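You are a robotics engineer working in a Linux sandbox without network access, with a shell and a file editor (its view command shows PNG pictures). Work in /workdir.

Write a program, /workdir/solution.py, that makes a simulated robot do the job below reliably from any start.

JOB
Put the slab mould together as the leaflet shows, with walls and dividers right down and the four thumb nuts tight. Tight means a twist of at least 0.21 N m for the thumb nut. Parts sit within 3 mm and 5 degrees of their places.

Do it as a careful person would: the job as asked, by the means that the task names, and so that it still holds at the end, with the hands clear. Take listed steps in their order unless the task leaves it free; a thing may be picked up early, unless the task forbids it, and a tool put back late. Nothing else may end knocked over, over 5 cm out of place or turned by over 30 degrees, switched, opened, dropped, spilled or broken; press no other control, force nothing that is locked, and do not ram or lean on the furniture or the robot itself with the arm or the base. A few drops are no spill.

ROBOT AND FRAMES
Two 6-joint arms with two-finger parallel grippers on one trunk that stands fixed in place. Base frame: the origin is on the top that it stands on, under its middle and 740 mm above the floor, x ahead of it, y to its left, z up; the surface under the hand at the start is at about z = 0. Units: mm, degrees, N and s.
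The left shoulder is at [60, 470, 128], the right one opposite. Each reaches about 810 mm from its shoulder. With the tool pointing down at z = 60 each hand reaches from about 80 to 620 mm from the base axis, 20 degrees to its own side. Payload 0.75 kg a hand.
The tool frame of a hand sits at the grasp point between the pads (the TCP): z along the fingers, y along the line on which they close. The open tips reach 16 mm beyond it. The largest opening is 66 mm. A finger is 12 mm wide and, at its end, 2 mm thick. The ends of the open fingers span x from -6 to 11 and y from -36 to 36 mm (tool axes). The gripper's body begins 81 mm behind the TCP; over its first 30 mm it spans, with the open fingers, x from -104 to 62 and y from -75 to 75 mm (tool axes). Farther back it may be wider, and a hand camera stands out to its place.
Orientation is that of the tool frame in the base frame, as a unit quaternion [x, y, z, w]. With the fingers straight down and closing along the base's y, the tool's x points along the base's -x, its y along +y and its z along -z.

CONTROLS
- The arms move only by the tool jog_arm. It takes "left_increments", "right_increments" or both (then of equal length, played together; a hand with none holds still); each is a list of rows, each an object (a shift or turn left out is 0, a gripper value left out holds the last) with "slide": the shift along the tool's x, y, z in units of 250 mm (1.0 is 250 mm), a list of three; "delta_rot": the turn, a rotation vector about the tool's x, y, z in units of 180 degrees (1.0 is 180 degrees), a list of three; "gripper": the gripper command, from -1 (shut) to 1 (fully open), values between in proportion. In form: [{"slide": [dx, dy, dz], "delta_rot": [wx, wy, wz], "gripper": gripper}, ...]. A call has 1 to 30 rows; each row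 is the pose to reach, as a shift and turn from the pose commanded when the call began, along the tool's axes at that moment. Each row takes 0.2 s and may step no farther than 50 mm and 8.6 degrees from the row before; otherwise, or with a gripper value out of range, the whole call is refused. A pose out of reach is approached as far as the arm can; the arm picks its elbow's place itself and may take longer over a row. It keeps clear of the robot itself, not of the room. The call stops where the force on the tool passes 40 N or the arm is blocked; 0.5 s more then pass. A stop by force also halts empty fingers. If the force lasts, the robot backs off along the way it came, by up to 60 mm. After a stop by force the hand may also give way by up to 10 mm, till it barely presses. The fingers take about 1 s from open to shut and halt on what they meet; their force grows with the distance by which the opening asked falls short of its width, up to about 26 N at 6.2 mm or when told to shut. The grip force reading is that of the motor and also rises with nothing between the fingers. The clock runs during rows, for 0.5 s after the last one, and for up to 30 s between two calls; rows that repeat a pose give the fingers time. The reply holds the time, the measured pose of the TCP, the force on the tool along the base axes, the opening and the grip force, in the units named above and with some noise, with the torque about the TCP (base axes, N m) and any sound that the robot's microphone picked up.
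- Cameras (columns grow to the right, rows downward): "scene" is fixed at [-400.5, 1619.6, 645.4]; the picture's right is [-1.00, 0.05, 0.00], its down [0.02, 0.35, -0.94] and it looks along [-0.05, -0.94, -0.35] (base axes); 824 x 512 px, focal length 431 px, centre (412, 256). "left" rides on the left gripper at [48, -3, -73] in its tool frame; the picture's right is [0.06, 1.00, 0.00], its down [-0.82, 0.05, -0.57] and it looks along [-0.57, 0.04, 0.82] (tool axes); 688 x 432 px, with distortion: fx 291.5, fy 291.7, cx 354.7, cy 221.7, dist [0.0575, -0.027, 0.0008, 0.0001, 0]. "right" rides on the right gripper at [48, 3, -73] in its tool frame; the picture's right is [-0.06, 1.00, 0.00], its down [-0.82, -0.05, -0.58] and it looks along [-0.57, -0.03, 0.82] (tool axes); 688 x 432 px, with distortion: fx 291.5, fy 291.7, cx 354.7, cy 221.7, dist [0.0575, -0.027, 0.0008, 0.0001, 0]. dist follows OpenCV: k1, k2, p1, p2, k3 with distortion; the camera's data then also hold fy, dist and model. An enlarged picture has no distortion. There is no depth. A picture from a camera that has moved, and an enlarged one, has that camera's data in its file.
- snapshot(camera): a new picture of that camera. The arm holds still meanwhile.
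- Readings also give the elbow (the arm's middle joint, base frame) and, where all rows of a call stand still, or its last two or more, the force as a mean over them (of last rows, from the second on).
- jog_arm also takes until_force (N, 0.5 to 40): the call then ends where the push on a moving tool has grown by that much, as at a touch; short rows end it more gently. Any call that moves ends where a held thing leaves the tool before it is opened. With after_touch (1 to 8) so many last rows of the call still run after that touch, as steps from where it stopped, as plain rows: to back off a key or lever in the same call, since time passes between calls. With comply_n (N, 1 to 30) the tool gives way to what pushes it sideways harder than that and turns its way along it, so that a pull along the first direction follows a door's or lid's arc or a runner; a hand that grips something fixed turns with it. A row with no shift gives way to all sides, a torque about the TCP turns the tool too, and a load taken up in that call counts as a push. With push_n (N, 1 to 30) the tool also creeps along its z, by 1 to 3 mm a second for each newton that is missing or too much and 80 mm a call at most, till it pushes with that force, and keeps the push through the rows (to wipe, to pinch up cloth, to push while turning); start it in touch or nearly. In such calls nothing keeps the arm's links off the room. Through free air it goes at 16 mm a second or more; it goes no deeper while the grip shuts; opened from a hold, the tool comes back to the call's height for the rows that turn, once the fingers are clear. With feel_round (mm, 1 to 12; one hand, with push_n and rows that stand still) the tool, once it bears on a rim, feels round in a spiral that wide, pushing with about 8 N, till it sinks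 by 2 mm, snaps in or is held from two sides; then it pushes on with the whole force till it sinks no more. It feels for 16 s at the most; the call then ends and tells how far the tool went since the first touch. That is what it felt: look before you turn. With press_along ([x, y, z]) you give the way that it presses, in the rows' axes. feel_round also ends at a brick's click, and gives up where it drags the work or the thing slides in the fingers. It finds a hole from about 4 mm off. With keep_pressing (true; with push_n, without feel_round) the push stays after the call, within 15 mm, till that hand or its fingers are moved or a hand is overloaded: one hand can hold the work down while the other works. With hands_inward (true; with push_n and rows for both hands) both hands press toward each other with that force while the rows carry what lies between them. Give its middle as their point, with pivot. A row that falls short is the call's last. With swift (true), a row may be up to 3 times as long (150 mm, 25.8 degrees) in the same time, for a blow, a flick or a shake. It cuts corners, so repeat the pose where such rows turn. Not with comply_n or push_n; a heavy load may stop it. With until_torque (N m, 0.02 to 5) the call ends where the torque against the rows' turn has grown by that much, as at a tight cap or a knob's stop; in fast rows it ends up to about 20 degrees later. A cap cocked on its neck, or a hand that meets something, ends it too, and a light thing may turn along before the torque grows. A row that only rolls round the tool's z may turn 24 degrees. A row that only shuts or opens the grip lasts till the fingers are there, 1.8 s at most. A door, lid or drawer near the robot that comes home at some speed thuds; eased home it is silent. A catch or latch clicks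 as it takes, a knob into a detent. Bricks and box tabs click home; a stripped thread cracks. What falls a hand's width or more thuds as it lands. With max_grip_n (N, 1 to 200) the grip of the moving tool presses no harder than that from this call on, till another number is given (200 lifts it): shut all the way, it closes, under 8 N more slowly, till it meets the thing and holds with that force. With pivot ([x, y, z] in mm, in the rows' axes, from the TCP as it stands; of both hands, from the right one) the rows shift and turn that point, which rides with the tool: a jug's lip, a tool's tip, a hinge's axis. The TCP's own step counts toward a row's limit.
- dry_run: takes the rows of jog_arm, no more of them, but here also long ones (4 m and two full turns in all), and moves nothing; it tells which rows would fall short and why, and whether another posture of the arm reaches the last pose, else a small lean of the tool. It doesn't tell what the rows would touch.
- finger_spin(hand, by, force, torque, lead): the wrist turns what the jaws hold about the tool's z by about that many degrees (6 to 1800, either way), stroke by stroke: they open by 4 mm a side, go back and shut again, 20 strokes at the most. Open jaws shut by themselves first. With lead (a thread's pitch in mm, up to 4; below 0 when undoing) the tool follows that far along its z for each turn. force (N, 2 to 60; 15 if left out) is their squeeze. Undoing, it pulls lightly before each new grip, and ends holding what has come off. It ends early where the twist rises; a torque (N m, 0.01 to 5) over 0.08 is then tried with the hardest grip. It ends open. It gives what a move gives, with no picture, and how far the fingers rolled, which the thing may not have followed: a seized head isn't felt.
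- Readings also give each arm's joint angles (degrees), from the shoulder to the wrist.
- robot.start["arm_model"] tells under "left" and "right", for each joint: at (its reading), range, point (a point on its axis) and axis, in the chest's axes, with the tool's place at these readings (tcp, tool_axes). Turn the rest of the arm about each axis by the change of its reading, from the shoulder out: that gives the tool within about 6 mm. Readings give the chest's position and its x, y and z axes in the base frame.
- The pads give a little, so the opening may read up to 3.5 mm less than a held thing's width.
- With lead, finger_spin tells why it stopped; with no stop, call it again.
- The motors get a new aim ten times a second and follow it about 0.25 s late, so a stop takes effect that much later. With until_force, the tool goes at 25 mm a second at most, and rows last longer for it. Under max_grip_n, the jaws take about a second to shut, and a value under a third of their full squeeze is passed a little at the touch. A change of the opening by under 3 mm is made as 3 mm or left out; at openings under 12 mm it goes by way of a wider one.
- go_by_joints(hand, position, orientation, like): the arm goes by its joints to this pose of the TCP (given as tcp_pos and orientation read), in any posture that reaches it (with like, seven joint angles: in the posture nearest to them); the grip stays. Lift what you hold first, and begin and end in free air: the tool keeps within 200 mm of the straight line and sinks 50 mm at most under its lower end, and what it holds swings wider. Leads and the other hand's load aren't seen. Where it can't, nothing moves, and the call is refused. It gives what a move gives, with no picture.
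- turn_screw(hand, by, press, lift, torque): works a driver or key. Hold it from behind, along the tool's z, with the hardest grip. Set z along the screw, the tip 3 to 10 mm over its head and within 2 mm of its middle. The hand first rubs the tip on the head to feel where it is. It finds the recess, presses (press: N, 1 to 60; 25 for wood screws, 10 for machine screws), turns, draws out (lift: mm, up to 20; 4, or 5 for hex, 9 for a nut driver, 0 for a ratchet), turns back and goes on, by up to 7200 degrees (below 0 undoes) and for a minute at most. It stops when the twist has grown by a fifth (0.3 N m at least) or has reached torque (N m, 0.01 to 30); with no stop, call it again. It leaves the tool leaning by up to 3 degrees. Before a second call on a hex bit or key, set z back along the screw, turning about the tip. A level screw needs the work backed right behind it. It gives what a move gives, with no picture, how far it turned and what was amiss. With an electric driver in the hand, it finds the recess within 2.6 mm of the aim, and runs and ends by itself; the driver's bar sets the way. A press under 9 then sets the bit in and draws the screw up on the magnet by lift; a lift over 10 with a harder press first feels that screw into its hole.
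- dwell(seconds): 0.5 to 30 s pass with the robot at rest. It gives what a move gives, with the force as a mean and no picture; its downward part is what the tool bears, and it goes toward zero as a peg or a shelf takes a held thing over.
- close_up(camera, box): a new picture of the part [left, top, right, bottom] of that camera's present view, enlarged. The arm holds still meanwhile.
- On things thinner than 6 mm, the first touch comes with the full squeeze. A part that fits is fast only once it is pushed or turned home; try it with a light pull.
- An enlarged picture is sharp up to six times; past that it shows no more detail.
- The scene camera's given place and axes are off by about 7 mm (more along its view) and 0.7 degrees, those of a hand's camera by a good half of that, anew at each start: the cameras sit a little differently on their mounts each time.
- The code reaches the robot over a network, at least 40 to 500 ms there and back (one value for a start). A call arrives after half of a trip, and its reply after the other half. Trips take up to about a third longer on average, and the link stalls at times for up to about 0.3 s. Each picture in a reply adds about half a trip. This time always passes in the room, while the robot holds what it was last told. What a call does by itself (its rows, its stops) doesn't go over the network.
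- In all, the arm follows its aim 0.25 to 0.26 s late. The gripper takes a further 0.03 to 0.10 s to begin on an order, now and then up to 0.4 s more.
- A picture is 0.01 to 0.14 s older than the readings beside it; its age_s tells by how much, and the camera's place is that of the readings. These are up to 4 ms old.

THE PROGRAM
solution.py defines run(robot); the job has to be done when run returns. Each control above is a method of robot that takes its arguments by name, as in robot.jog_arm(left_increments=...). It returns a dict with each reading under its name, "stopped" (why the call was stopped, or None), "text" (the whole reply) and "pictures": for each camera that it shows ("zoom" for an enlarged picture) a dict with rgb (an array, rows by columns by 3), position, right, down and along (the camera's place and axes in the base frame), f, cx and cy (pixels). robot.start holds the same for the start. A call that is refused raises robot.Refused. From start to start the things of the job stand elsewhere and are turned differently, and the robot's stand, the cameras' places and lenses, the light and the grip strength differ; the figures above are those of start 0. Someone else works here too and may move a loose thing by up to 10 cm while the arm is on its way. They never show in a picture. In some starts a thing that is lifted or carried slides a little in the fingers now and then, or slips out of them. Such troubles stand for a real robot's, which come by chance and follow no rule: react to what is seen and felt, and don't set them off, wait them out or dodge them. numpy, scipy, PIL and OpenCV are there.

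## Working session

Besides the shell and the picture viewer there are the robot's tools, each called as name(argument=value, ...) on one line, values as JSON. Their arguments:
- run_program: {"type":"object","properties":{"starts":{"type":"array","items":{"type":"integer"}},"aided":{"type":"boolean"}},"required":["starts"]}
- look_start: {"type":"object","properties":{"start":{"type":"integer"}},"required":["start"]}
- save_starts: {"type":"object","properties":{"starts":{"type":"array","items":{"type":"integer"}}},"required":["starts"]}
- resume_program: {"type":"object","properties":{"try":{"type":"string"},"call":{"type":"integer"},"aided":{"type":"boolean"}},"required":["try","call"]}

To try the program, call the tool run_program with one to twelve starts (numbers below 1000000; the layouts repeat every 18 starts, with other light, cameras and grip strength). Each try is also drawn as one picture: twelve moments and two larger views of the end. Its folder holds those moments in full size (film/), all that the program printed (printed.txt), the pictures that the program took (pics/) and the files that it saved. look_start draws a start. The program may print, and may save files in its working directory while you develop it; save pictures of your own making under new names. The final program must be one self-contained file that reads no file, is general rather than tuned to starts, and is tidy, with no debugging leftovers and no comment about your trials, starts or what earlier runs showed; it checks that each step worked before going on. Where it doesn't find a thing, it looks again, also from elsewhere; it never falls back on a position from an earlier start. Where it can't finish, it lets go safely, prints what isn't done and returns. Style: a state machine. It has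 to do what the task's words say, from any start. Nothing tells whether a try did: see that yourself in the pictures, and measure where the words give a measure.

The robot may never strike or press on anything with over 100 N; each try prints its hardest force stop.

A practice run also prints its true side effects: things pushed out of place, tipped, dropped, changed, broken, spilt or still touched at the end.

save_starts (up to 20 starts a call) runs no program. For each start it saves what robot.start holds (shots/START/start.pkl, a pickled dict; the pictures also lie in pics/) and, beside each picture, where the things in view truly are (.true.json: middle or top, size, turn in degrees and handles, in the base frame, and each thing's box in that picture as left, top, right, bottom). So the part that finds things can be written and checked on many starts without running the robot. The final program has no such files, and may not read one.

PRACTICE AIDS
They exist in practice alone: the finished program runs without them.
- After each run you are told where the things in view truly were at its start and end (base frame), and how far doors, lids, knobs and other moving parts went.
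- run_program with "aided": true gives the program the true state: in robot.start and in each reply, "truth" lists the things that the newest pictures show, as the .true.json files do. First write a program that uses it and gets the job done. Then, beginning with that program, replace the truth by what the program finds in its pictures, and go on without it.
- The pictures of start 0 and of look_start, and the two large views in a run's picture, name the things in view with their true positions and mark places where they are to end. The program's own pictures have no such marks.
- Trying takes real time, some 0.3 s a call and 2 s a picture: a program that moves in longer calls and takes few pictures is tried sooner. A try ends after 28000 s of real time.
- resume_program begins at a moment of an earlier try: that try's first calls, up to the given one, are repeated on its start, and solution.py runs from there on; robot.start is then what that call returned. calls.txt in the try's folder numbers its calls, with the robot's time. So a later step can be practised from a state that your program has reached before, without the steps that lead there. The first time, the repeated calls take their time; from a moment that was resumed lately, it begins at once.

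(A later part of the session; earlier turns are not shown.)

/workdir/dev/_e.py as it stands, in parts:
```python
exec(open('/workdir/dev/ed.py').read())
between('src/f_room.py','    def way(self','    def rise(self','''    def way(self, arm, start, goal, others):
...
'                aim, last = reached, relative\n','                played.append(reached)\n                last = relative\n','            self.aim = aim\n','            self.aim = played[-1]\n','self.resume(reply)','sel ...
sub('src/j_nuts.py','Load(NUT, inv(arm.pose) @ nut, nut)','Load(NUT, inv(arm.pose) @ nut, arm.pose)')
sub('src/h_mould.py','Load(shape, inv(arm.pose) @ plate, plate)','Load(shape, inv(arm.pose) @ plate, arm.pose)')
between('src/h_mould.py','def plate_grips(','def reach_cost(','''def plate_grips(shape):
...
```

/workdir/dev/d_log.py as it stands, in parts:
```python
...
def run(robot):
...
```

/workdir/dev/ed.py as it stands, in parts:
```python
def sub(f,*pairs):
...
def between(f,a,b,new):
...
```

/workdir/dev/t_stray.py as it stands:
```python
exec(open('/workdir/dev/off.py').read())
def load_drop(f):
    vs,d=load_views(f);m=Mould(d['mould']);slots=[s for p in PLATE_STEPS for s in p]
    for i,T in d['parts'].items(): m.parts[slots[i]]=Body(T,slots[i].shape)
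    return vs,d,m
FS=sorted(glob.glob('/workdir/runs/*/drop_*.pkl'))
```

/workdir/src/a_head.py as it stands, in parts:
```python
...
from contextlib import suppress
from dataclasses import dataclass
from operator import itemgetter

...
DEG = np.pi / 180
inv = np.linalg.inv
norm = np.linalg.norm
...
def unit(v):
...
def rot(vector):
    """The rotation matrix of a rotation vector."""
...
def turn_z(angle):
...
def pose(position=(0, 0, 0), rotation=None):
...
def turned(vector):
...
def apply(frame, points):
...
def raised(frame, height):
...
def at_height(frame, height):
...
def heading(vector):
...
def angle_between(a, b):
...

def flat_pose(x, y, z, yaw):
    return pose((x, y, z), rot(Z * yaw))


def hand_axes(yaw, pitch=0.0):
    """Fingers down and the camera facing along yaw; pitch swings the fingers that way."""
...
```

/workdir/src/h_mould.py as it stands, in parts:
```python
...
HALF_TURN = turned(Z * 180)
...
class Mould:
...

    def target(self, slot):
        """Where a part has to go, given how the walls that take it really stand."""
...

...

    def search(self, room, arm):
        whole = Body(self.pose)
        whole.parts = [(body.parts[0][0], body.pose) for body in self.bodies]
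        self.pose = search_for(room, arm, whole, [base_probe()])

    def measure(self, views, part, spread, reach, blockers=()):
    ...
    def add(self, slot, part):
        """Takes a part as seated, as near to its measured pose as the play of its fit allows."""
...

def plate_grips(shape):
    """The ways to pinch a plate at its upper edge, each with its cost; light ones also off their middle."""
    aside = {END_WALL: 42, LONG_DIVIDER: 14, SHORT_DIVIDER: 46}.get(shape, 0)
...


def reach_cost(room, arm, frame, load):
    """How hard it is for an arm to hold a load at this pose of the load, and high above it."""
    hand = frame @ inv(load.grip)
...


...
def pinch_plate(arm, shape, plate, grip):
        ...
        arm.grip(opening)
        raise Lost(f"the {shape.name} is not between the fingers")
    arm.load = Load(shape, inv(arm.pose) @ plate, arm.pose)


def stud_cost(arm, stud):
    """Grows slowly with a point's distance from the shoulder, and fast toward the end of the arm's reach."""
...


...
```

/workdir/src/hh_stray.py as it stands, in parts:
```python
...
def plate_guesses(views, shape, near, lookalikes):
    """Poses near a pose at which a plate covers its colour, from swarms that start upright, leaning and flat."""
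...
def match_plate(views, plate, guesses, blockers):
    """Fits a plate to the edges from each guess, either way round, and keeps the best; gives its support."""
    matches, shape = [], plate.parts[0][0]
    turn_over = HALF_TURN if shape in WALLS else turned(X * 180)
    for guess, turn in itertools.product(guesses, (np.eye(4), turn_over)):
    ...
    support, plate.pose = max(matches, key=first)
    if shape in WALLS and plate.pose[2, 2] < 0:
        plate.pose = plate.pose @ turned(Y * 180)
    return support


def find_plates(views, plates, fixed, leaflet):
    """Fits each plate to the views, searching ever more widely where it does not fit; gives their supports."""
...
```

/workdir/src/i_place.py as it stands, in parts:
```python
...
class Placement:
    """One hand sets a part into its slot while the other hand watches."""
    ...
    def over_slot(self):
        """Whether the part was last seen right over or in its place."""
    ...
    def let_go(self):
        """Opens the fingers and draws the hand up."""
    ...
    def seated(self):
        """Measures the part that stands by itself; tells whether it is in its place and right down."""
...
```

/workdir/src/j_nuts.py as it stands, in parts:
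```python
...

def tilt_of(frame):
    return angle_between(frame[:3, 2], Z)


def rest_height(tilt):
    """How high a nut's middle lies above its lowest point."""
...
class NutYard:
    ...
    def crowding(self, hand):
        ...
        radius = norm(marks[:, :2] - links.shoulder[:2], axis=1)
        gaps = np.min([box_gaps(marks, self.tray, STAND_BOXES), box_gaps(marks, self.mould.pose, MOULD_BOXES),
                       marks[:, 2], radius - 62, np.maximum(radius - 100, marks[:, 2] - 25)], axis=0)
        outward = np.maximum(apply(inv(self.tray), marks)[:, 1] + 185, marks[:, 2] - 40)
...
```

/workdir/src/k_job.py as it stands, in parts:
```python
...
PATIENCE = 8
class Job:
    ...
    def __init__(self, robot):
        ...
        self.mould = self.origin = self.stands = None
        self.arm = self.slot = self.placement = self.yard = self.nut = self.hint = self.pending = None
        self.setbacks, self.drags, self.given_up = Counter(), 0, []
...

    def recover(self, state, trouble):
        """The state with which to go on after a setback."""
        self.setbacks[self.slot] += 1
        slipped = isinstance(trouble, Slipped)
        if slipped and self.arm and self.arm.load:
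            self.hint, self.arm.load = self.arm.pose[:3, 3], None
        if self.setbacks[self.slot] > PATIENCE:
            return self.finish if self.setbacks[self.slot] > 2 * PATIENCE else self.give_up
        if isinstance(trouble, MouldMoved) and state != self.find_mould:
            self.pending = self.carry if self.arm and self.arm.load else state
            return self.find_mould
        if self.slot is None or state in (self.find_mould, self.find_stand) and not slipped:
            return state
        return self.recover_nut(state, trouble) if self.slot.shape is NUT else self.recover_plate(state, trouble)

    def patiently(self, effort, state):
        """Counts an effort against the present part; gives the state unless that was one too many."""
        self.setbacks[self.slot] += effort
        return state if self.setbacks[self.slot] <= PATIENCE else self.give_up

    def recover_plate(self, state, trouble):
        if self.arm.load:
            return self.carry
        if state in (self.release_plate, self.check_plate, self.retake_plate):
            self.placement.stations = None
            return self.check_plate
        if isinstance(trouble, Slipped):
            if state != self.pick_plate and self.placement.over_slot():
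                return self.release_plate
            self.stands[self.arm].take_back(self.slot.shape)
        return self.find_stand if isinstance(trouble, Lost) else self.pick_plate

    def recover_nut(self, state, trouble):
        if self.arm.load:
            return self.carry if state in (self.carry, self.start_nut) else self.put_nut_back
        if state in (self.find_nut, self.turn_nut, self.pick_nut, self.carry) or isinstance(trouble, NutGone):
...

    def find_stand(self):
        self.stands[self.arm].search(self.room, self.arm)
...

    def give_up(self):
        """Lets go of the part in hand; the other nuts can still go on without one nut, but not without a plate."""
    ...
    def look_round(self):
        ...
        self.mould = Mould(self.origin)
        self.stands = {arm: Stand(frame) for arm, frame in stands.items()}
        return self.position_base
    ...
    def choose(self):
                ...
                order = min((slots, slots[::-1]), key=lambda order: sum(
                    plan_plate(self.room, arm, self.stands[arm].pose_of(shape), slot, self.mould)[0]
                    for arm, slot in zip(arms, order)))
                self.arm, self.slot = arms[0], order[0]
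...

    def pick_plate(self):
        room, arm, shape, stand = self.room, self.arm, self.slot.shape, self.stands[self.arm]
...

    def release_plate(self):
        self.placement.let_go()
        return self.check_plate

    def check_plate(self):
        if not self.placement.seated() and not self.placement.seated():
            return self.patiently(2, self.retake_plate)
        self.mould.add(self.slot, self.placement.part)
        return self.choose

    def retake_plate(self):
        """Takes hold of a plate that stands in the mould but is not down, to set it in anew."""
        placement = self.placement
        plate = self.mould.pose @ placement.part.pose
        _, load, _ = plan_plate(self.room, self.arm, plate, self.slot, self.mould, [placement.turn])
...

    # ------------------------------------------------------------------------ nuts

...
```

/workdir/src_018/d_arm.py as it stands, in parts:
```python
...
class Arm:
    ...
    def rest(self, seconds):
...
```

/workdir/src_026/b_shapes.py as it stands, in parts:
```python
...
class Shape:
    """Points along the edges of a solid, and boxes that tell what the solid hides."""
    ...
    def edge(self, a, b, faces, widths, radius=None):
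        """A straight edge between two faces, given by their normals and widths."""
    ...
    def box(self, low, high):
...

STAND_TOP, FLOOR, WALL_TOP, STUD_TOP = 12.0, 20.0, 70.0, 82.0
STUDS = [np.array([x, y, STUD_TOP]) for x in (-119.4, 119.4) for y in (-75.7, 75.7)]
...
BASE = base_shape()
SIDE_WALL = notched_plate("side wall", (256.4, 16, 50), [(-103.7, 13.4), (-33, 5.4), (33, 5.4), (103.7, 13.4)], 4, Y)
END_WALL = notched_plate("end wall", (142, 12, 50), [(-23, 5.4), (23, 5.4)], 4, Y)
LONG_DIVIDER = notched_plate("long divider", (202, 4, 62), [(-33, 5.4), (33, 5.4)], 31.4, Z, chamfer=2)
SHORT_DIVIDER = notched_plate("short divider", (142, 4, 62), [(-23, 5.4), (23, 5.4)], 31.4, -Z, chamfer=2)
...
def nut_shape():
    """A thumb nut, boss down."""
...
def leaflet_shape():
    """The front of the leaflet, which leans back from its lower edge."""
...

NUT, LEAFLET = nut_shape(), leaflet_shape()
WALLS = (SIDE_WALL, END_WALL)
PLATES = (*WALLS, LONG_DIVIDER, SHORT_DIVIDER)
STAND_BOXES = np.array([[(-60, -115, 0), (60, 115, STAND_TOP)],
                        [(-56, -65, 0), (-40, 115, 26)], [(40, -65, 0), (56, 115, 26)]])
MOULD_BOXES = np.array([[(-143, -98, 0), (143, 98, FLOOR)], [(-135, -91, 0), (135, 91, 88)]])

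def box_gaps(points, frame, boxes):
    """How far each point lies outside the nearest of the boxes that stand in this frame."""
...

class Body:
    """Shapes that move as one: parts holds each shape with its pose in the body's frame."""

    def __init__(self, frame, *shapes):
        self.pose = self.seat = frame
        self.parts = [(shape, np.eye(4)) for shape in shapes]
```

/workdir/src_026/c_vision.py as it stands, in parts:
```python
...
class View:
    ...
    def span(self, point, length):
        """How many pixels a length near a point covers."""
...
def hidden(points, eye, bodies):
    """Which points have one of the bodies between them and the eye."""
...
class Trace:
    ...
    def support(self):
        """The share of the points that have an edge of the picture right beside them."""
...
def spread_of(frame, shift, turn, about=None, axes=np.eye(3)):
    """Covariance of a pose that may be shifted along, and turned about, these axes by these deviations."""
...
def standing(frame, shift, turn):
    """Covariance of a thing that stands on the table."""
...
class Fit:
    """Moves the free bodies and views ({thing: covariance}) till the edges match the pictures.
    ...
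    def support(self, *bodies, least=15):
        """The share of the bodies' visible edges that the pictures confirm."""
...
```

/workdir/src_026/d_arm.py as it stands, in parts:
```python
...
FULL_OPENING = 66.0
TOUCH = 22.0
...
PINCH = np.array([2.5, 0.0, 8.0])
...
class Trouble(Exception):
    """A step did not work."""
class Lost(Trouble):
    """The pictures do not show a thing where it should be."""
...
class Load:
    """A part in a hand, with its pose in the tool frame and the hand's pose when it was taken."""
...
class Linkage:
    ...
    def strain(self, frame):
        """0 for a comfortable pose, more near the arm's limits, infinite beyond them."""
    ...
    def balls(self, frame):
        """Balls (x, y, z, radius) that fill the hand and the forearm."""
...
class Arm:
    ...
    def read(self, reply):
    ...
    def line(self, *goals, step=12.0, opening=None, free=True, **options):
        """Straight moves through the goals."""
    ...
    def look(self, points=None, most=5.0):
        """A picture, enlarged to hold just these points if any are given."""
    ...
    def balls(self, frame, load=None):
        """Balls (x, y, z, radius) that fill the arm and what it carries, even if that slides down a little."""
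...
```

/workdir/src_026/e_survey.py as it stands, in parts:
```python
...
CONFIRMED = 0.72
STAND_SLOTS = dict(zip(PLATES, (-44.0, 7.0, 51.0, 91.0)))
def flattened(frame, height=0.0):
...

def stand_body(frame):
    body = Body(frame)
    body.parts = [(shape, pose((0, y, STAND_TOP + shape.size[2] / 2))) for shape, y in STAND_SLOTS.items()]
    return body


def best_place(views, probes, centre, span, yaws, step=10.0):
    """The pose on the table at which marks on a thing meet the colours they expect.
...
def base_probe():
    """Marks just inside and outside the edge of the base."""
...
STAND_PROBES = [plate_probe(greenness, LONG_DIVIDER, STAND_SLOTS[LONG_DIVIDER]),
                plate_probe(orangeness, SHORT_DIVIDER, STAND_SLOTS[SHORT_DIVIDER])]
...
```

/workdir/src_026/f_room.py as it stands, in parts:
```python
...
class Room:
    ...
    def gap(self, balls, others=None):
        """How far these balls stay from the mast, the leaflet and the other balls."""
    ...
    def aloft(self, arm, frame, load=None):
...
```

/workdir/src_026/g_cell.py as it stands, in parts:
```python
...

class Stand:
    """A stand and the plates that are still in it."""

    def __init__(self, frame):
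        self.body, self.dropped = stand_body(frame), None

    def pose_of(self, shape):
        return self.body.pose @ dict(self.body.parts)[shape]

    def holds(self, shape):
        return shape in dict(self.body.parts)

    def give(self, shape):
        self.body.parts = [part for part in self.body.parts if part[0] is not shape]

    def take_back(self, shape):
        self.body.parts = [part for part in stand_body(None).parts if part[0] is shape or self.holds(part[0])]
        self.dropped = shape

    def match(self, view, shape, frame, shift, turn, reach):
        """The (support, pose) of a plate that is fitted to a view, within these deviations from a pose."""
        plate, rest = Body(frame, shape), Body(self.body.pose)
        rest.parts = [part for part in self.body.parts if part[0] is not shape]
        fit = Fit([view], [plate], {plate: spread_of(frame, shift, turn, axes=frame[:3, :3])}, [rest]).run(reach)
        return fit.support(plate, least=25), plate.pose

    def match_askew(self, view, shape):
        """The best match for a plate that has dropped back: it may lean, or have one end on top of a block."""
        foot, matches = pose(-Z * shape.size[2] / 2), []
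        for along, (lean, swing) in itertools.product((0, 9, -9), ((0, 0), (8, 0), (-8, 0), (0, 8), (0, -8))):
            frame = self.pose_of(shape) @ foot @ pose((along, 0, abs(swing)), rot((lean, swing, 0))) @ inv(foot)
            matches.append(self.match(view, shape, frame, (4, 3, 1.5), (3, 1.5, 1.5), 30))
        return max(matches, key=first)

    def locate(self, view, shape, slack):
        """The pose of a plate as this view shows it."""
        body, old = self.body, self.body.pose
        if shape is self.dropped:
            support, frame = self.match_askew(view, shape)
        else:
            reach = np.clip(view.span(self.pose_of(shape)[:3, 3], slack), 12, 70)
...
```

```bash
cd /workdir && mv src/hh_stray.py src/f2_stray.py && ls src && cat > src/hh_pick.py <<'E'


# ---------------------------------------------------------------------------- taking a plate

FINGER_DEPTH = 21.0


@dataclass
class Pick:
    """A way to take a plate and bring it to a goal: into its slot with some turn, or else to a better rest.

    As the fingers shut they bring the plate from its own pose into the stance, and then hold it with the grip.
    """
    cost: float
    stance: np.ndarray
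    grip: np.ndarray
    width: float
    goal: np.ndarray
    turn: np.ndarray = None
    clearance: float = 20.0

    @property
    def opening(self):
        return min(self.width + self.clearance, FULL_OPENING)

    def hand(self, plate, back=0.0):
        """The hand's pose at a plate, or that far back on its way there."""
        hand = self.stance @ inv(self.grip)
        return plate @ pose(-back * unit(hand[:3, 2] * (0, 1, 1))) @ hand


def pinch_grip(x, level, yaw, pitch):
    """The grip of a hand that comes down on a plate and pinches it at this place."""
    axes = hand_axes(yaw, pitch)
    return inv(pose(turn_z(yaw) @ (x, 0, level) - axes @ PINCH, axes))


def carrying_grips(shape):
    """The ways to pinch a plate at its upper edge, each with its cost; light ones also off their middle."""
    aside = {END_WALL: 42, LONG_DIVIDER: 14, SHORT_DIVIDER: 46}.get(shape, 0)
    for yaw, pitch, x in itertools.product((0, 180), (0, 10, -10, 20, -18, 32, 42), {0, aside, -aside}):
        grip = pinch_grip(x + pitch / 10, shape.size[2] / 2 - (13 if pitch < 25 else 9), yaw, pitch)
        yield (pitch / 14) ** 2 + abs(x) / 8 + 5 * (pitch > 40), grip


def edge_picks(shape, plate, flip, goals):
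    """Picks by the upper edge. The fingers may stand more upright than a leaning plate: they turn it as they shut."""
    (half, thick, high), frame = shape.size * (0.5, 1, 1), plate @ flip
    lean = heading((frame[2, 2], -frame[2, 1]))
    upright = frame @ turned(X * lean)
    upright = raised(upright, (abs(upright[2, 1:3]) - abs(frame[2, 1:3])) @ (thick, high) / 2)
    corner = np.array([0, np.copysign(thick, lean), high]) / 2
    for skew in (skew for skew in (0, 15, 28, 38) if 0 <= abs(lean) - skew < 66):
        width = (thick + FINGER_DEPTH * np.sin(skew * DEG)) / np.cos(skew * DEG)
        centred = corner * (0, width / thick, 1)
        stance = flip @ pose(corner) @ turned(X * np.copysign(skew, lean)) @ pose(-centred)
        cost = (skew / 16) ** 2 + 6 * (1 - flip[2, 2])
        for (more, grip), (goal, turn) in itertools.product(carrying_grips(shape), goals):
            yield Pick(cost + more, stance, grip, width, goal, turn)
        if shape in WALLS and abs(lean) > 15:
            for x, yaw, pitch in itertools.product(np.linspace(10 - half, half - 10, 9), (0, 180), (0, 25, -25)):
                grip = pinch_grip(x, high / 2 - 13, yaw, pitch)
                yield Pick(cost + 12 + abs(x) / 100 + (pitch / 25) ** 2, stance, grip, width, upright)


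def flat_picks(shape, plate, tray):
    """Picks across a wall that lies flat, to lay it on the stand's blocks where a finger can get under it."""
    face_up = turned(Z * 180 * (plate[2, 1] < 0))
    thick, high = shape.size[1:]
    for x, yaw, aside in itertools.product((0, 14, -14), (0, 180), (18, -18)):
        goal = tray @ pose((aside, -40, BLOCK_TOP + thick / 2), rot(X * 90)) @ face_up
        grip = pinch_grip(x, 8 - thick / 2, yaw, 0) @ turned(X * 90) @ face_up
        yield Pick(24 + abs(x) / 5, np.eye(4), grip, high, goal)


def reach_cost(room, arm, frame, load):
    """How hard it is for an arm to hold a load at this pose of the load, and high above it."""
    hand = frame @ inv(load.grip)
    cost = arm.links.strain(hand)
    if np.isfinite(cost):
        cost += arm.links.strain(room.aloft(arm, hand, load))
        cost += max(15 - room.gap(arm.links.balls(hand)), 0) ** 2 / 10
    return cost


def hindrance(pick, plate, scene):
    """The cost of what is in the hand's way: the tips must be free, the fingers' flanks may push things aside."""
    half = pick.opening / 2
    rings = [((-3, 9), 16, ((half - 1.5, 1), (half + 1, 12), (half + 3.5, 1))),
             ((-5, 10), 7, ((half + 2.5, 2), (half + 5.5, 0.4))), ((-9, 12), -5, ((half + 5, 2), (half + 11, 0.4))),
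             ((-15, 16), -21, ((half + 10, 2), (half + 18, 1))), ((-24, 24), -42, ((half + 18, 3), (half + 33, 2))),
             ((-22, 22), -72, ((45, 20), (82, 20))), ((66,), -60, ((20, 20),)), ((-60, -110), -90, ((34, 20),)),
             ((0,), -145, ((52, 20),))]
    marks = np.array([(x, side * y, z, cost) for xs, z, ys in rings for x in xs for y, cost in ys for side in (1, -1)])
    return marks[:, 3] @ hidden(apply(pick.hand(plate), marks[:, :3]), pick.hand(plate, 5000)[:3, 3], scene)


def plan_plate(room, arm, stand, slot, mould):
    """The cheapest pick for a slot's plate, however it stands or lies; None if there is none."""
    shape, plate = slot.shape, stand.pose_of(slot.shape)
    goals = [(mould.pose @ slot.pose @ turn, turn) for turn in (np.eye(4), HALF_TURN)[:1 + (shape not in WALLS)]]
    picks = list(edge_picks(shape, plate, np.eye(4), goals))
    if shape in WALLS:
        picks += edge_picks(shape, plate, turned(Y * 180), goals)
        picks += flat_picks(shape, plate, stand.body.pose) if abs(plate[2, 1]) > 0.7 else []
    scene, best = [stand.without(shape), Body(stand.body.pose, GROUND), mould.whole()], (90, None)
    for pick in sorted(picks, key=lambda pick: pick.cost):
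        if pick.cost < best[0]:
            ends = (plate @ pick.stance, pick.goal)
            pick.cost += sum(reach_cost(room, arm, frame, Load(shape, pick.grip)) for frame in ends)
        for narrowing in (0, 10):
            if pick.cost < best[0]:
                option = replace(pick, clearance=pick.clearance - narrowing)
                option.cost += narrowing / 5 + hindrance(option, plate, scene)
                best = min(best, (option.cost, option), key=first)
    return best[1]


def pinch_plate(arm, shape, plate, pick):
    """Brings the fingers in on both sides of a plate and shuts them."""
    hand = pick.hand(plate)
    arm.line(pick.hand(plate, 28), step=5, opening=pick.opening)
    if arm.line(hand, step=5, free=False, until_force=TOUCH):
        arm.grip(0)
    if not (arm.holds(shape) or shape.size[1] < arm.opening < pick.width + 1.2):
        arm.grip(pick.opening)
        arm.line(pick.hand(plate, 35), step=5, free=False)
        raise Lost(f"the {shape.name} is not between the fingers")
    arm.load = Load(shape, inv(arm.pose) @ hand @ pick.grip, arm.pose)


def rest_plate(room, arm, pick):
    """Stands a wall up where it is, or carries it to the stand's blocks, and lets go."""
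    hand = pick.goal @ inv(arm.load.grip)
    if tilt_of(pick.goal) < 80:
        arm.line(raised(arm.pose, 10), raised(hand, 10), step=8, free=False)
    else:
        room.travel(arm, raised(hand, 15))
    arm.line(raised(hand, -3), step=4, free=False, until_force=TOUCH)
    arm.grip(arm.opening + 12)
    arm.load = None
    room.rise(arm)
E
mv src/f2_stray.py src/ff_stray.py
cat > /tmp/e.py <<'E'
exec(open('/workdir/dev/ed.py').read())
between('src/h_mould.py','def plate_grips','def stud_cost','')
sub('src/h_mould.py','''    def search(self, room, arm):
        whole = Body(self.pose)
        whole.parts = [(body.parts[0][0], body.pose) for body in self.bodies]
        self.pose = search_for(room, arm, whole, [base_probe()])
''','''    def search(self, room, arm):
        self.pose = search_for(room, arm, self.whole(), [base_probe()])
''','''    def target(self, slot):''','''    def whole(self):
        """The mould as one body in the base frame."""
        return Body(self.pose, parts=[(body.shape, body.pose) for body in self.bodies])

    def target(self, slot):''')
between('src/b_shapes.py','class Body:',None,'''class Body:
    """Shapes that move as one: parts holds each shape with its pose in the body's frame."""

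    def __init__(self, frame, shape=None, parts=None):
        self.pose = self.seat = frame
        self.shape, self.parts = shape, parts if shape is None else [(shape, np.eye(4))]
''')
sub('src/b_shapes.py','STAND_TOP, FLOOR, WALL_TOP, STUD_TOP = 12.0, 20.0, 70.0, 82.0','STAND_TOP, BLOCK_TOP, FLOOR, WALL_TOP, STUD_TOP = 12.0, 26.0, 20.0, 70.0, 82.0',
'''NUT, LEAFLET = nut_shape(), leaflet_shape()
''','''def ground_shape():
    """An empty stand and the table round it."""
    shape = Shape("ground", (120, 230, BLOCK_TOP))
    shape.box((-60, -115, 0), (60, 115, STAND_TOP))
    shape.box((-999, -999, -99), (999, 999, 0))
    for side in (1, -1):
        shape.box((side * 40, -65, 0), (side * 56, 115, BLOCK_TOP))
    return shape


NUT, LEAFLET, GROUND = nut_shape(), leaflet_shape(), ground_shape()
''','''STAND_BOXES = np.array([[(-60, -115, 0), (60, 115, STAND_TOP)],
                        [(-56, -65, 0), (-40, 115, 26)], [(40, -65, 0), (56, 115, 26)]])
''','')
sub('src/j_nuts.py','''        gaps = np.min([box_gaps(marks, self.tray, STAND_BOXES), box_gaps(marks, self.mould.pose, MOULD_BOXES),
                       marks[:, 2], radius - 62,''','''        gaps = np.min([box_gaps(marks, self.tray, GROUND.boxes), box_gaps(marks, self.mould.pose, MOULD_BOXES),
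                       radius - 62,''','''def tilt_of(frame):
    return angle_between(frame[:3, 2], Z)


''','')
sub('src/a_head.py','''def flat_pose(''','''def tilt_of(frame):
    return angle_between(frame[:3, 2], Z)


def flat_pose(''','from dataclasses import dataclass','from dataclasses import dataclass, replace')
between('src/e_survey.py','def stand_body','def best_place','''def stand_body(frame):
    slots = [(shape, pose((0, y, STAND_TOP + shape.size[2] / 2))) for shape, y in STAND_SLOTS.items()]
    return Body(frame, parts=slots)


''')
between('src/g_cell.py','class Stand:',None,'''class Stand:
    """A stand and its plates, wherever they have come to lie, until they are taken."""

    def __init__(self, frame):
        self.body = stand_body(frame)

    def pose_of(self, shape):
        return self.body.pose @ dict(self.body.parts)[shape]

    def holds(self, shape):
        return shape in dict(self.body.parts)

    def without(self, shape):
        return Body(self.body.pose, parts=[part for part in self.body.parts if part[0] is not shape])

    def give(self, shape):
        self.body = self.without(shape)

    def note(self, shape, frame):
        """Takes a plate to be at this pose."""
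        self.body.parts = [*self.without(shape).parts, (shape, inv(self.body.pose) @ frame)]

    def locate(self, view, shape, slack):
        """The pose of a plate as this view shows it."""
        body, old = self.body, self.body.pose
        reach = np.clip(view.span(self.pose_of(shape)[:3, 3], slack), 12, 70)
        Fit([view], [body], {body: standing(old, slack / 3, slack / 8)}).run(reach)
        plate = Body(self.pose_of(shape), shape)
        spread = spread_of(plate.pose, (1.5, 0.5, 0.3), (0.5, 0.2, 0.3), axes=plate.pose[:3, :3])
        if Fit([view], [plate], {plate: spread}, [self.without(shape)]).run(12).support(plate, least=25) < CONFIRMED - 0.1:
            body.pose = old
            raise Lost(f"the {shape.name} is not where it was")
        body.pose = flattened(body.pose)
        return plate.pose

    def search(self, room, arm):
        """Looks for the stand as a whole."""
        probes = [probe for shape, probe in zip((LONG_DIVIDER, SHORT_DIVIDER), STAND_PROBES) if self.holds(shape)]
        self.body.pose = search_for(room, arm, self.body, probes)

    def search_plate(self, room, arm, shape, mould):
        """Looks from several sides for a plate that has strayed, and at the plates that it may have pushed."""
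        stray, views = Body(self.pose_of(shape), shape), []
        others = [Body(self.pose_of(other), other) for other, _ in self.without(shape).parts]
        plates = [stray, *(other for other in others if norm((other.pose - stray.pose)[:2, 3]) < 150)]
        for turn, elevation in ((60, 62), (-60, 62), (0, 75), (130, 60), (-130, 60), (30, 50), (-30, 50)):
            point = at_height(stray.pose, 30)[:3, 3]
            with suppress(Trouble):
                room.face(arm, point, heading(point - arm.links.shoulder) + turn, elevation, 320, off_axis=16)
                views.append(arm.look())
            if len(views) >= 3:
                supports = find_plates(views[-4:], plates, mould, Body(room.leaflet, LEAFLET))
                for plate in (plate for plate in plates if supports[plate] > CONFIRMED):
                    turned_round = plate.shape in WALLS and plate.pose[:3, 0] @ self.pose_of(plate.shape)[:3, 0] < 0
                    self.note(plate.shape, plate.pose @ turned(Y * 180 * turned_round))
                if supports[stray] > CONFIRMED:
                    return
                stray.pose = self.pose_of(shape) if len(views) % 2 == 0 else stray.pose
        raise Lost(f"the {shape.name} cannot be found")
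''')
sub('src/ff_stray.py','''    matches, shape = [], plate.parts[0][0]
''','''    matches, shape = [], plate.shape
''','''    if shape in WALLS and plate.pose[2, 2] < 0:
        plate.pose = plate.pose @ turned(Y * 180)
''','','turn_over = HALF_TURN if shape in WALLS else turned(X * 180)','turn_over = turned(180 * (Z if shape in WALLS else X))')
between('src/ff_stray.py','def find_plates',None,'''def find_plates(views, plates, mould, leaflet):
    """Fits each plate to the views, searching ever more widely where it does not fit; gives their supports."""
    supports = dict.fromkeys(plates, 0.0)
    variants = [turned(X * roll) for roll in (0, 15, -15, 30, -30)] + [pose(X * along) for along in (25, -25, 50, -50)]
    for effort, plate in itertools.product(range(3), plates):
        if supports[plate] < 0.88:
            guesses = [plate.pose @ variant for variant in (variants if effort == 2 else variants[:1])]
            if effort == 1:
                alike = (plate.shape, LEAFLET, BASE if plate.shape is SIDE_WALL else None)
                lookalikes = [apply(body.pose @ place, shape.rows[::9, :3]) for body in (mould, leaflet)
                              for shape, place in body.parts if shape in alike]
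                guesses += plate_guesses(views, plate.shape, plate.pose, lookalikes)
            supports[plate] = match_plate(views, plate, guesses, [mould, *(p for p in plates if p is not plate)])
    return supports
''')
E
python3 /tmp/e.py; grep -n "Body(" src/*.py | grep -v "^src/b_"; grep -n "STAND_BOXES\|\.parts\[0\]" src/*.py dev/d_log.py dev/dv.py dev/dbg.py
```

```text
a_head.py
b_shapes.py
c_vision.py
d_arm.py
e_survey.py
f2_stray.py
f_room.py
g_cell.py
h_mould.py
i_place.py
j_nuts.py
k_job.py
src/d_arm.py:381:        return Body(frame, shape)
src/e_survey.py:15:    return Body(frame, parts=slots)
src/e_survey.py:92:    fingers, found = Body(np.eye(4), finger_shape(FULL_OPENING)), []
src/g_cell.py:35:    leaflet = Body(coarse, LEAFLET)
src/g_cell.py:60:    base, stands, sightings = Body(np.eye(4), BASE), {}, []
src/g_cell.py:103:        return Body(self.body.pose, parts=[part for part in self.body.parts if part[0] is not shape])
src/g_cell.py:117:        plate = Body(self.pose_of(shape), shape)
src/g_cell.py:132:        stray, views = Body(self.pose_of(shape), shape), []
src/g_cell.py:133:        others = [Body(self.pose_of(other), other) for other, _ in self.without(shape).parts]
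src/g_cell.py:141:                supports = find_plates(views[-4:], plates, mould, Body(room.leaflet, LEAFLET))
src/h_mould.py:40:        self.pose, self.base, self.parts = frame, Body(np.eye(4), BASE), {}
src/h_mould.py:48:        return Body(self.pose, parts=[(body.shape, body.pose) for body in self.bodies])
src/hh_pick.py:106:    scene, best = [stand.without(shape), Body(stand.body.pose, GROUND), mould.whole()], (90, None)
src/i_place.py:15:        self.watcher, self.part, self.stations = arm.partner, Body(slot.pose, slot.shape), None
src/j_nuts.py:74:        nut, size = Body(pose(self.middle, axes), NUT), 2 * self.reach + 1
src/j_nuts.py:100:    nut = Body(frame, NUT)
src/j_nuts.py:116:    nut = Body(frame, NUT)
```

```bash
cd /workdir && cat > /tmp/e.py <<'E'
exec(open('/workdir/dev/ed.py').read())
sub('src/g_cell.py','''    """A stand and its plates, wherever they have come to lie, until they are taken."""

    def __init__(self, frame):
        self.body = stand_body(frame)
''','''    """A stand and its plates, wherever they have come to lie, until they are seated in the mould."""

    def __init__(self, frame, mould):
        self.body, self.mould, self.disturbed = stand_body(frame), mould, False
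''','''        self.body.parts = [*self.without(shape).parts, (shape, inv(self.body.pose) @ frame)]
''','''        self.body.parts = [*self.without(shape).parts, (shape, inv(self.body.pose) @ frame)]
        self.disturbed = True
''','''        body, old = self.body, self.body.pose
        reach = np.clip(view.span(self.pose_of(shape)[:3, 3], slack), 12, 70)
        Fit([view], [body], {body: standing(old, slack / 3, slack / 8)}).run(reach)
''','''        body, old, mould = self.body, self.body.pose, self.mould.whole()
        reach = np.clip(view.span(self.pose_of(shape)[:3, 3], slack), 12, 70)
        Fit([view], [body], {body: standing(old, slack / 3, slack / 8)}, [mould]).run(reach)
''','''        if Fit([view], [plate], {plate: spread}, [self.without(shape)]).run(12).support(plate, least=25) < CONFIRMED - 0.1:
''','''        fit = Fit([view], [plate], {plate: spread}, [self.without(shape), mould]).run(12)
        if fit.support(plate, least=25) < CONFIRMED - 0.1:
''','def search_plate(self, room, arm, shape, mould):','def search_plate(self, room, arm, shape):',
'plates, mould, Body(room.leaflet','plates, self.mould.whole(), Body(room.leaflet')
sub('src/hh_pick.py','def plan_plate(room, arm, stand, slot, mould):','def plan_plate(room, arm, stand, slot):',
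'shape, plate = slot.shape, stand.pose_of(slot.shape)','shape, plate, mould = slot.shape, stand.pose_of(slot.shape), stand.mould',
'''; None if there is none."""''','''."""''',
'''mould.whole()], (90, None)
''','''mould.whole()], NO_PICK
''','''        if pick.cost < best[0]:
            ends''','''        if pick.cost < best.cost:
            ends''','''            if pick.cost < best[0]:''','''            if pick.cost < best.cost:''','''                best = min(best, (option.cost, option), key=first)
    return best[1]''','''                best = min(best, option, key=cost_of)
    return best''','sorted(picks, key=lambda pick: pick.cost)','sorted(picks, key=cost_of)','''def pinch_grip(''','''NO_PICK, cost_of = Pick(200, *[None] * 4), attrgetter("cost")


def pinch_grip(''')
sub('src/a_head.py','from operator import itemgetter','from operator import attrgetter, itemgetter')
K='src/k_job.py'
sub(K,'self.arm = self.slot = self.placement = self.yard','self.arm = self.slot = self.pick = self.placement = self.yard')
between(K,'    def recover(self, state, trouble):','    def patiently','''    def recover(self, state, trouble):
        """The state with which to go on after a setback."""
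        self.setbacks[self.slot] += 1
        slipped = isinstance(trouble, Slipped)
        if slipped and self.arm and self.arm.load:
            self.lose_load()
        if self.setbacks[self.slot] > PATIENCE:
            return self.finish if self.setbacks[self.slot] > 2 * PATIENCE else self.give_up
        if isinstance(trouble, MouldMoved) and state != self.find_mould:
            self.pending = self.carry if self.arm and self.arm.load else state
            return self.find_mould
        if self.slot is None or state == self.find_mould and not slipped:
            return state
        return self.recover_nut(state, trouble) if self.slot.shape is NUT else self.recover_plate(state, trouble)

    def lose_load(self):
        """Notes where to look for a part that has left the fingers."""
        last, self.arm.load = self.arm.pose @ self.arm.load.grip, None
        self.hint = last[:3, 3]
        if self.slot.shape in PLATES:
            self.stands[self.arm].note(self.slot.shape, at_height(last, 45))

''')
between(K,'    def recover_plate','    def recover_nut','''    def recover_plate(self, state, trouble):
        if self.arm.load:
            again = state != self.rest_plate and int(self.setbacks[self.slot]) % 3
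            return self.carry if again else self.put_back
        if state in (self.release_plate, self.check_plate) and not isinstance(trouble, Lost):
            self.placement.stations = None
            return self.check_plate
        if state == self.insert_plate and self.placement.over_slot():
            return self.release_plate
        return self.find_plate

''')
between(K,'    def find_stand','    def give_up','''    def put_back(self):
        self.room.put_back(self.arm)
        return self.find_nut if self.slot.shape is NUT else self.find_plate

''')
sub(K,'self.put_nut_back','self.put_back','Stand(frame) for','Stand(frame, self.mould) for',
'''                    plan_plate(self.room, arm, self.stands[arm].pose_of(shape), slot, self.mould)[0]
                    for arm, slot in zip(arms, order)))''','''                    plan_plate(self.room, arm, self.stands[arm], slot).cost for arm, slot in zip(arms, order)))''')
between(K,'    def pick_plate','    def carry','''    def find_plate(self):
        """Looks for a plate that is not where it was; if nothing has fallen, its whole stand may have been moved."""
        stand = self.stands[self.arm]
        if not stand.disturbed:
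            with suppress(Trouble):
                stand.search(self.room, self.arm)
        stand.search_plate(self.room, self.arm, self.slot.shape)
        return self.pick_plate

    def pick_plate(self):
        room, arm, shape, stand = self.room, self.arm, self.slot.shape, self.stands[self.arm]
        plate, pick = stand.pose_of(shape), plan_plate(room, arm, stand, self.slot)
        if pick is NO_PICK:
            raise Trouble(f"there is no way to take the {shape.name} to its place")
        yaw = heading(-pick.hand(plate)[:3, 0]) + (0, 30, -30)[int(self.setbacks[self.slot]) % 3]
        room.face(arm, plate[:3, 3] + 25 * Z, yaw, 66, 220, off_axis=16)
        plate = stand.locate(arm.look(), shape, 14)
        room.travel(arm, pick.hand(plate, 50), FULL_OPENING)
        pinch_plate(arm, shape, stand.locate(arm.look(), shape, 5), pick)
        if pick.turn is None:
            self.pick = pick
            return self.rest_plate
        self.placement = Placement(room, self.mould, arm, self.slot, pick.turn)
        room.rise(arm)
        return self.carry

    def rest_plate(self):
        """Brings a wall that cannot be carried as it lies into a better position."""
        set_down(self.room, self.arm, self.pick.goal)
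        self.stands[self.arm].note(self.slot.shape, self.pick.goal)
        return self.patiently(1, self.find_plate)

''')
between(K,'    def release_plate','    # ------------------------------------------------------------------------ nuts','''    def release_plate(self):
        self.stands[self.arm].note(self.slot.shape, self.mould.pose @ self.placement.part.pose)
        self.placement.let_go()
        return self.check_plate

    def check_plate(self):
        """A plate that is not right down in its place is taken out again."""
        if not self.placement.seated() and not self.placement.seated():
            return self.patiently(2, self.find_plate)
        self.mould.add(self.slot, self.placement.part)
        self.stands[self.arm].give(self.slot.shape)
        return self.choose

''')
between('src/hh_pick.py','def rest_plate',None,'''def set_down(room, arm, goal):
    """Stands a wall up where it is, or carries a flat one to its goal, and lets go."""
    hand = goal @ inv(arm.load.grip)
    if tilt_of(goal) < 80:
        arm.line(raised(arm.pose, 10), raised(hand, 10), step=8, free=False)
    else:
        room.travel(arm, raised(hand, 15))
    arm.line(raised(hand, -3), step=4, free=False, until_force=TOUCH)
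    arm.grip(arm.opening + 12)
    arm.load = None
    room.rise(arm)
''')
E
python3 /tmp/e.py; ./build.sh; python3 dev/lint.py; cat dev/kin.py | head -80
```

```text
2626 solution.py
stored only set()
unknown attrs {'ERROR_SPREAD', 'stance', 'DIRECTIONS', 'width', 'least_support', 'half_span', 'clearance'}
long 1226 122 found.append((scores.max(), pose(best[0, :3], Rota
# kinematic dry run of the whole job (no vision) : python3 dev/kin.py seed_from seed_to jitter
exec(open('/workdir/dev/off.py').read());exec(open('/workdir/dev/layouts.py').read().split("if __name__")[0])
W={}
def play(self,aims,opening=None,**o):
    for a in aims[:-1][::2]+aims[-1:]:
        f=self.links.true_pose(a);b=self.links.balls(f);job=W['job']
        g=job.room.gap(b,self.partner.links.balls(self.partner.pose));W['gap']=min(W['gap'],(round(g),W['state']))
        if job.mould and job.mould.parts: W['mould']=min(W['mould'],(round((box_gaps(b[3:,:3],job.mould.pose,MOULD_BOXES)-b[3:,3]).min()),W['state']))
        if not self.links.allows(a,0): W['lim'].add(W['state'])
    self.aim=self.q=np.array(aims[-1]);W['rows']+=len(aims)
    if opening is not None:
        job=W['job'];self.opening=max(opening,5 if job.slot is None else job.slot.shape.size[1]-1.5 if opening<25 else 0)
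    return True
Arm.play=play;JOINT_PLAY*=0
Arm.look=lambda s,*a,**k:None
Arm.steer=lambda s,*a,**k:None
Stand.locate=lambda s,v,shape,sl:s.pose_of(shape)
Mould.relocate=Mould.register=lambda *a,**k:None
def locate(self,count):
    self.views(count);return True
Placement.locate=locate;Placement.sink=lambda s,l:s.arm.line(s.hand_for(l-6)) or True
follow_nut=lambda v,f,r:f
def search(self,hint=None):
    if not W['nuts'][self.arm.side]: return None
    n=W['nuts'][self.arm.side].pop();p,t=self.lookouts(hint)[0];self.room.face(self.arm,p,self.bearing(p)+t,64,300,off_axis=16);W['nut']=n;return self.examine(n[:3,3])
NutYard.search=search;read_nut=lambda v,p:W['nut'];dark_spots=lambda *a:np.array([n[:3,3] for l in W['nuts'].values() for n in l]).reshape(-1,3)
_pt=NutYard.plan_turn
def plan_turn(self,nut):
    h,p=_pt(self,nut);n=p@inv(h)@nut;tl=min((0,90,180),key=lambda x:abs(x-tilt_of(n)));W['nut']=pose((*n[:2,3],12+rest_height(tl)),nut_axes(tl,heading(n[:3,2]) if tl%180 else 0));W['turns']+=1;return h,p
NutYard.plan_turn=plan_turn
_best=NutYard.best
def best(plans): plans=list(plans);W['cost']=max(W['cost'],min(plans,key=first)[0]);return _best(plans)
NutYard.best=staticmethod(best)
def stroke(s): s.arm.roll(s.sweep-s.rolled);s.turned+=1200;W['sweep']=min(W['sweep'],s.sweep);return False
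NutPlacement.stroke=stroke
def tighten(s): s.twist=1
NutPlacement.tighten=tighten;Mould.measure=lambda *a,**k:1
_pp=plan_plate
def plan_plate(*a): r=_pp(*a);W['plate']=r[0];return r
def one(seed,jit):
    s=seed%18;rng=np.random.default_rng(seed);U=lambda *a:rng.uniform(-1,1,len(a))*a*jit
    r=R();r.start=pickle.load(open(f'shots/{s}/start.pkl','rb'));job=Job(r);L=layout(s);room=job.room
    W.update(job=job,gap=(999,''),mould=(999,''),lim=set(),rows=0,turns=0,cost=0,sweep=999,nuts={'left':[],'right':[]});job.stands={}
    J=lambda f,d:flat_pose(f[0,3]+d[0],f[1,3]+d[1],0,heading(f[:3,0])+d[2])
    o=[o for o in L if o['name']=='mould base'][0];d0=U(20,12,15);job.origin=J(flat_pose(*o['centre'][:2],0,o['yaw']),d0);job.mould=Mould(job.origin)
    o=[o for o in L if 'leaflet' in o['name']][0];room.leaflet=flat_pose(o['centre'][0]+max(d0[0],0),o['centre'][1],0,o['yaw']+90)@pose(-96*X)
    for arm in room.arms:
        arm.links.errors=rng.normal(size=17)*Linkage.ERROR_SPREAD*.8;arm.q=arm.aim=arm.links.joints(arm.park)
        st=[o for o in L if o['name']=='plate stand' and o['centre'][1]*arm.sign>0][0];f=flat_pose(*st['centre'][:2],0,st['yaw']+90+(180 if arm.sign>0 else 0));g=J(f,U(20,8,5)+(0,d0[1],0));job.stands[arm]=Stand(g)
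        ns=[g@inv(f)@pose(o['centre'],nut_axes(o['tilt'],o['yaw']-90+180*rng.integers(2))) for o in L if o['name']=='thumb nut' and o['centre'][1]*arm.sign>0]
        W['nuts'][arm.side]=(ns+[g@pose((0,-90,21))]*2)[:2]
    state=job.position_base;tr=Counter();worst=0;t=time.time()
    while state and state!=job.finish:
        W['state']=state.__name__+(' '+job.slot.shape.name if job.slot else '')
        try:
            was=state;state=state()
            if was==job.pick_plate: worst=max(worst,W['plate'])
        except Trouble as e:
            tr[W['state']+': '+str(e)]+=1
            if job.slot and job.slot.shape is NUT and not job.arm.load: W['nuts'][job.arm.side].append(W['nut'])
            state=job.recover(state,e)
    print(seed,'L%d'%s,'done',len(job.mould.parts),'drag',difference(job.mould.pose,job.origin)[[0,1,5]].round(),'plate %.0f nut %.0f'%(worst,W['cost']),'turns',W['turns'],'sweep',W['sweep'],'gap',W['gap'] if W['gap'][0]<8 else '','mould',W['mould'] if W['mould'][0]<8 else '',W['lim'] or '',dict(tr) or '','%.0fs'%(time.time()-t),flush=True)
if __name__=='__main__':
    for seed in range(int(sys.argv[1]),int(sys.argv[2])): one(seed,float(sys.argv[3]))
```

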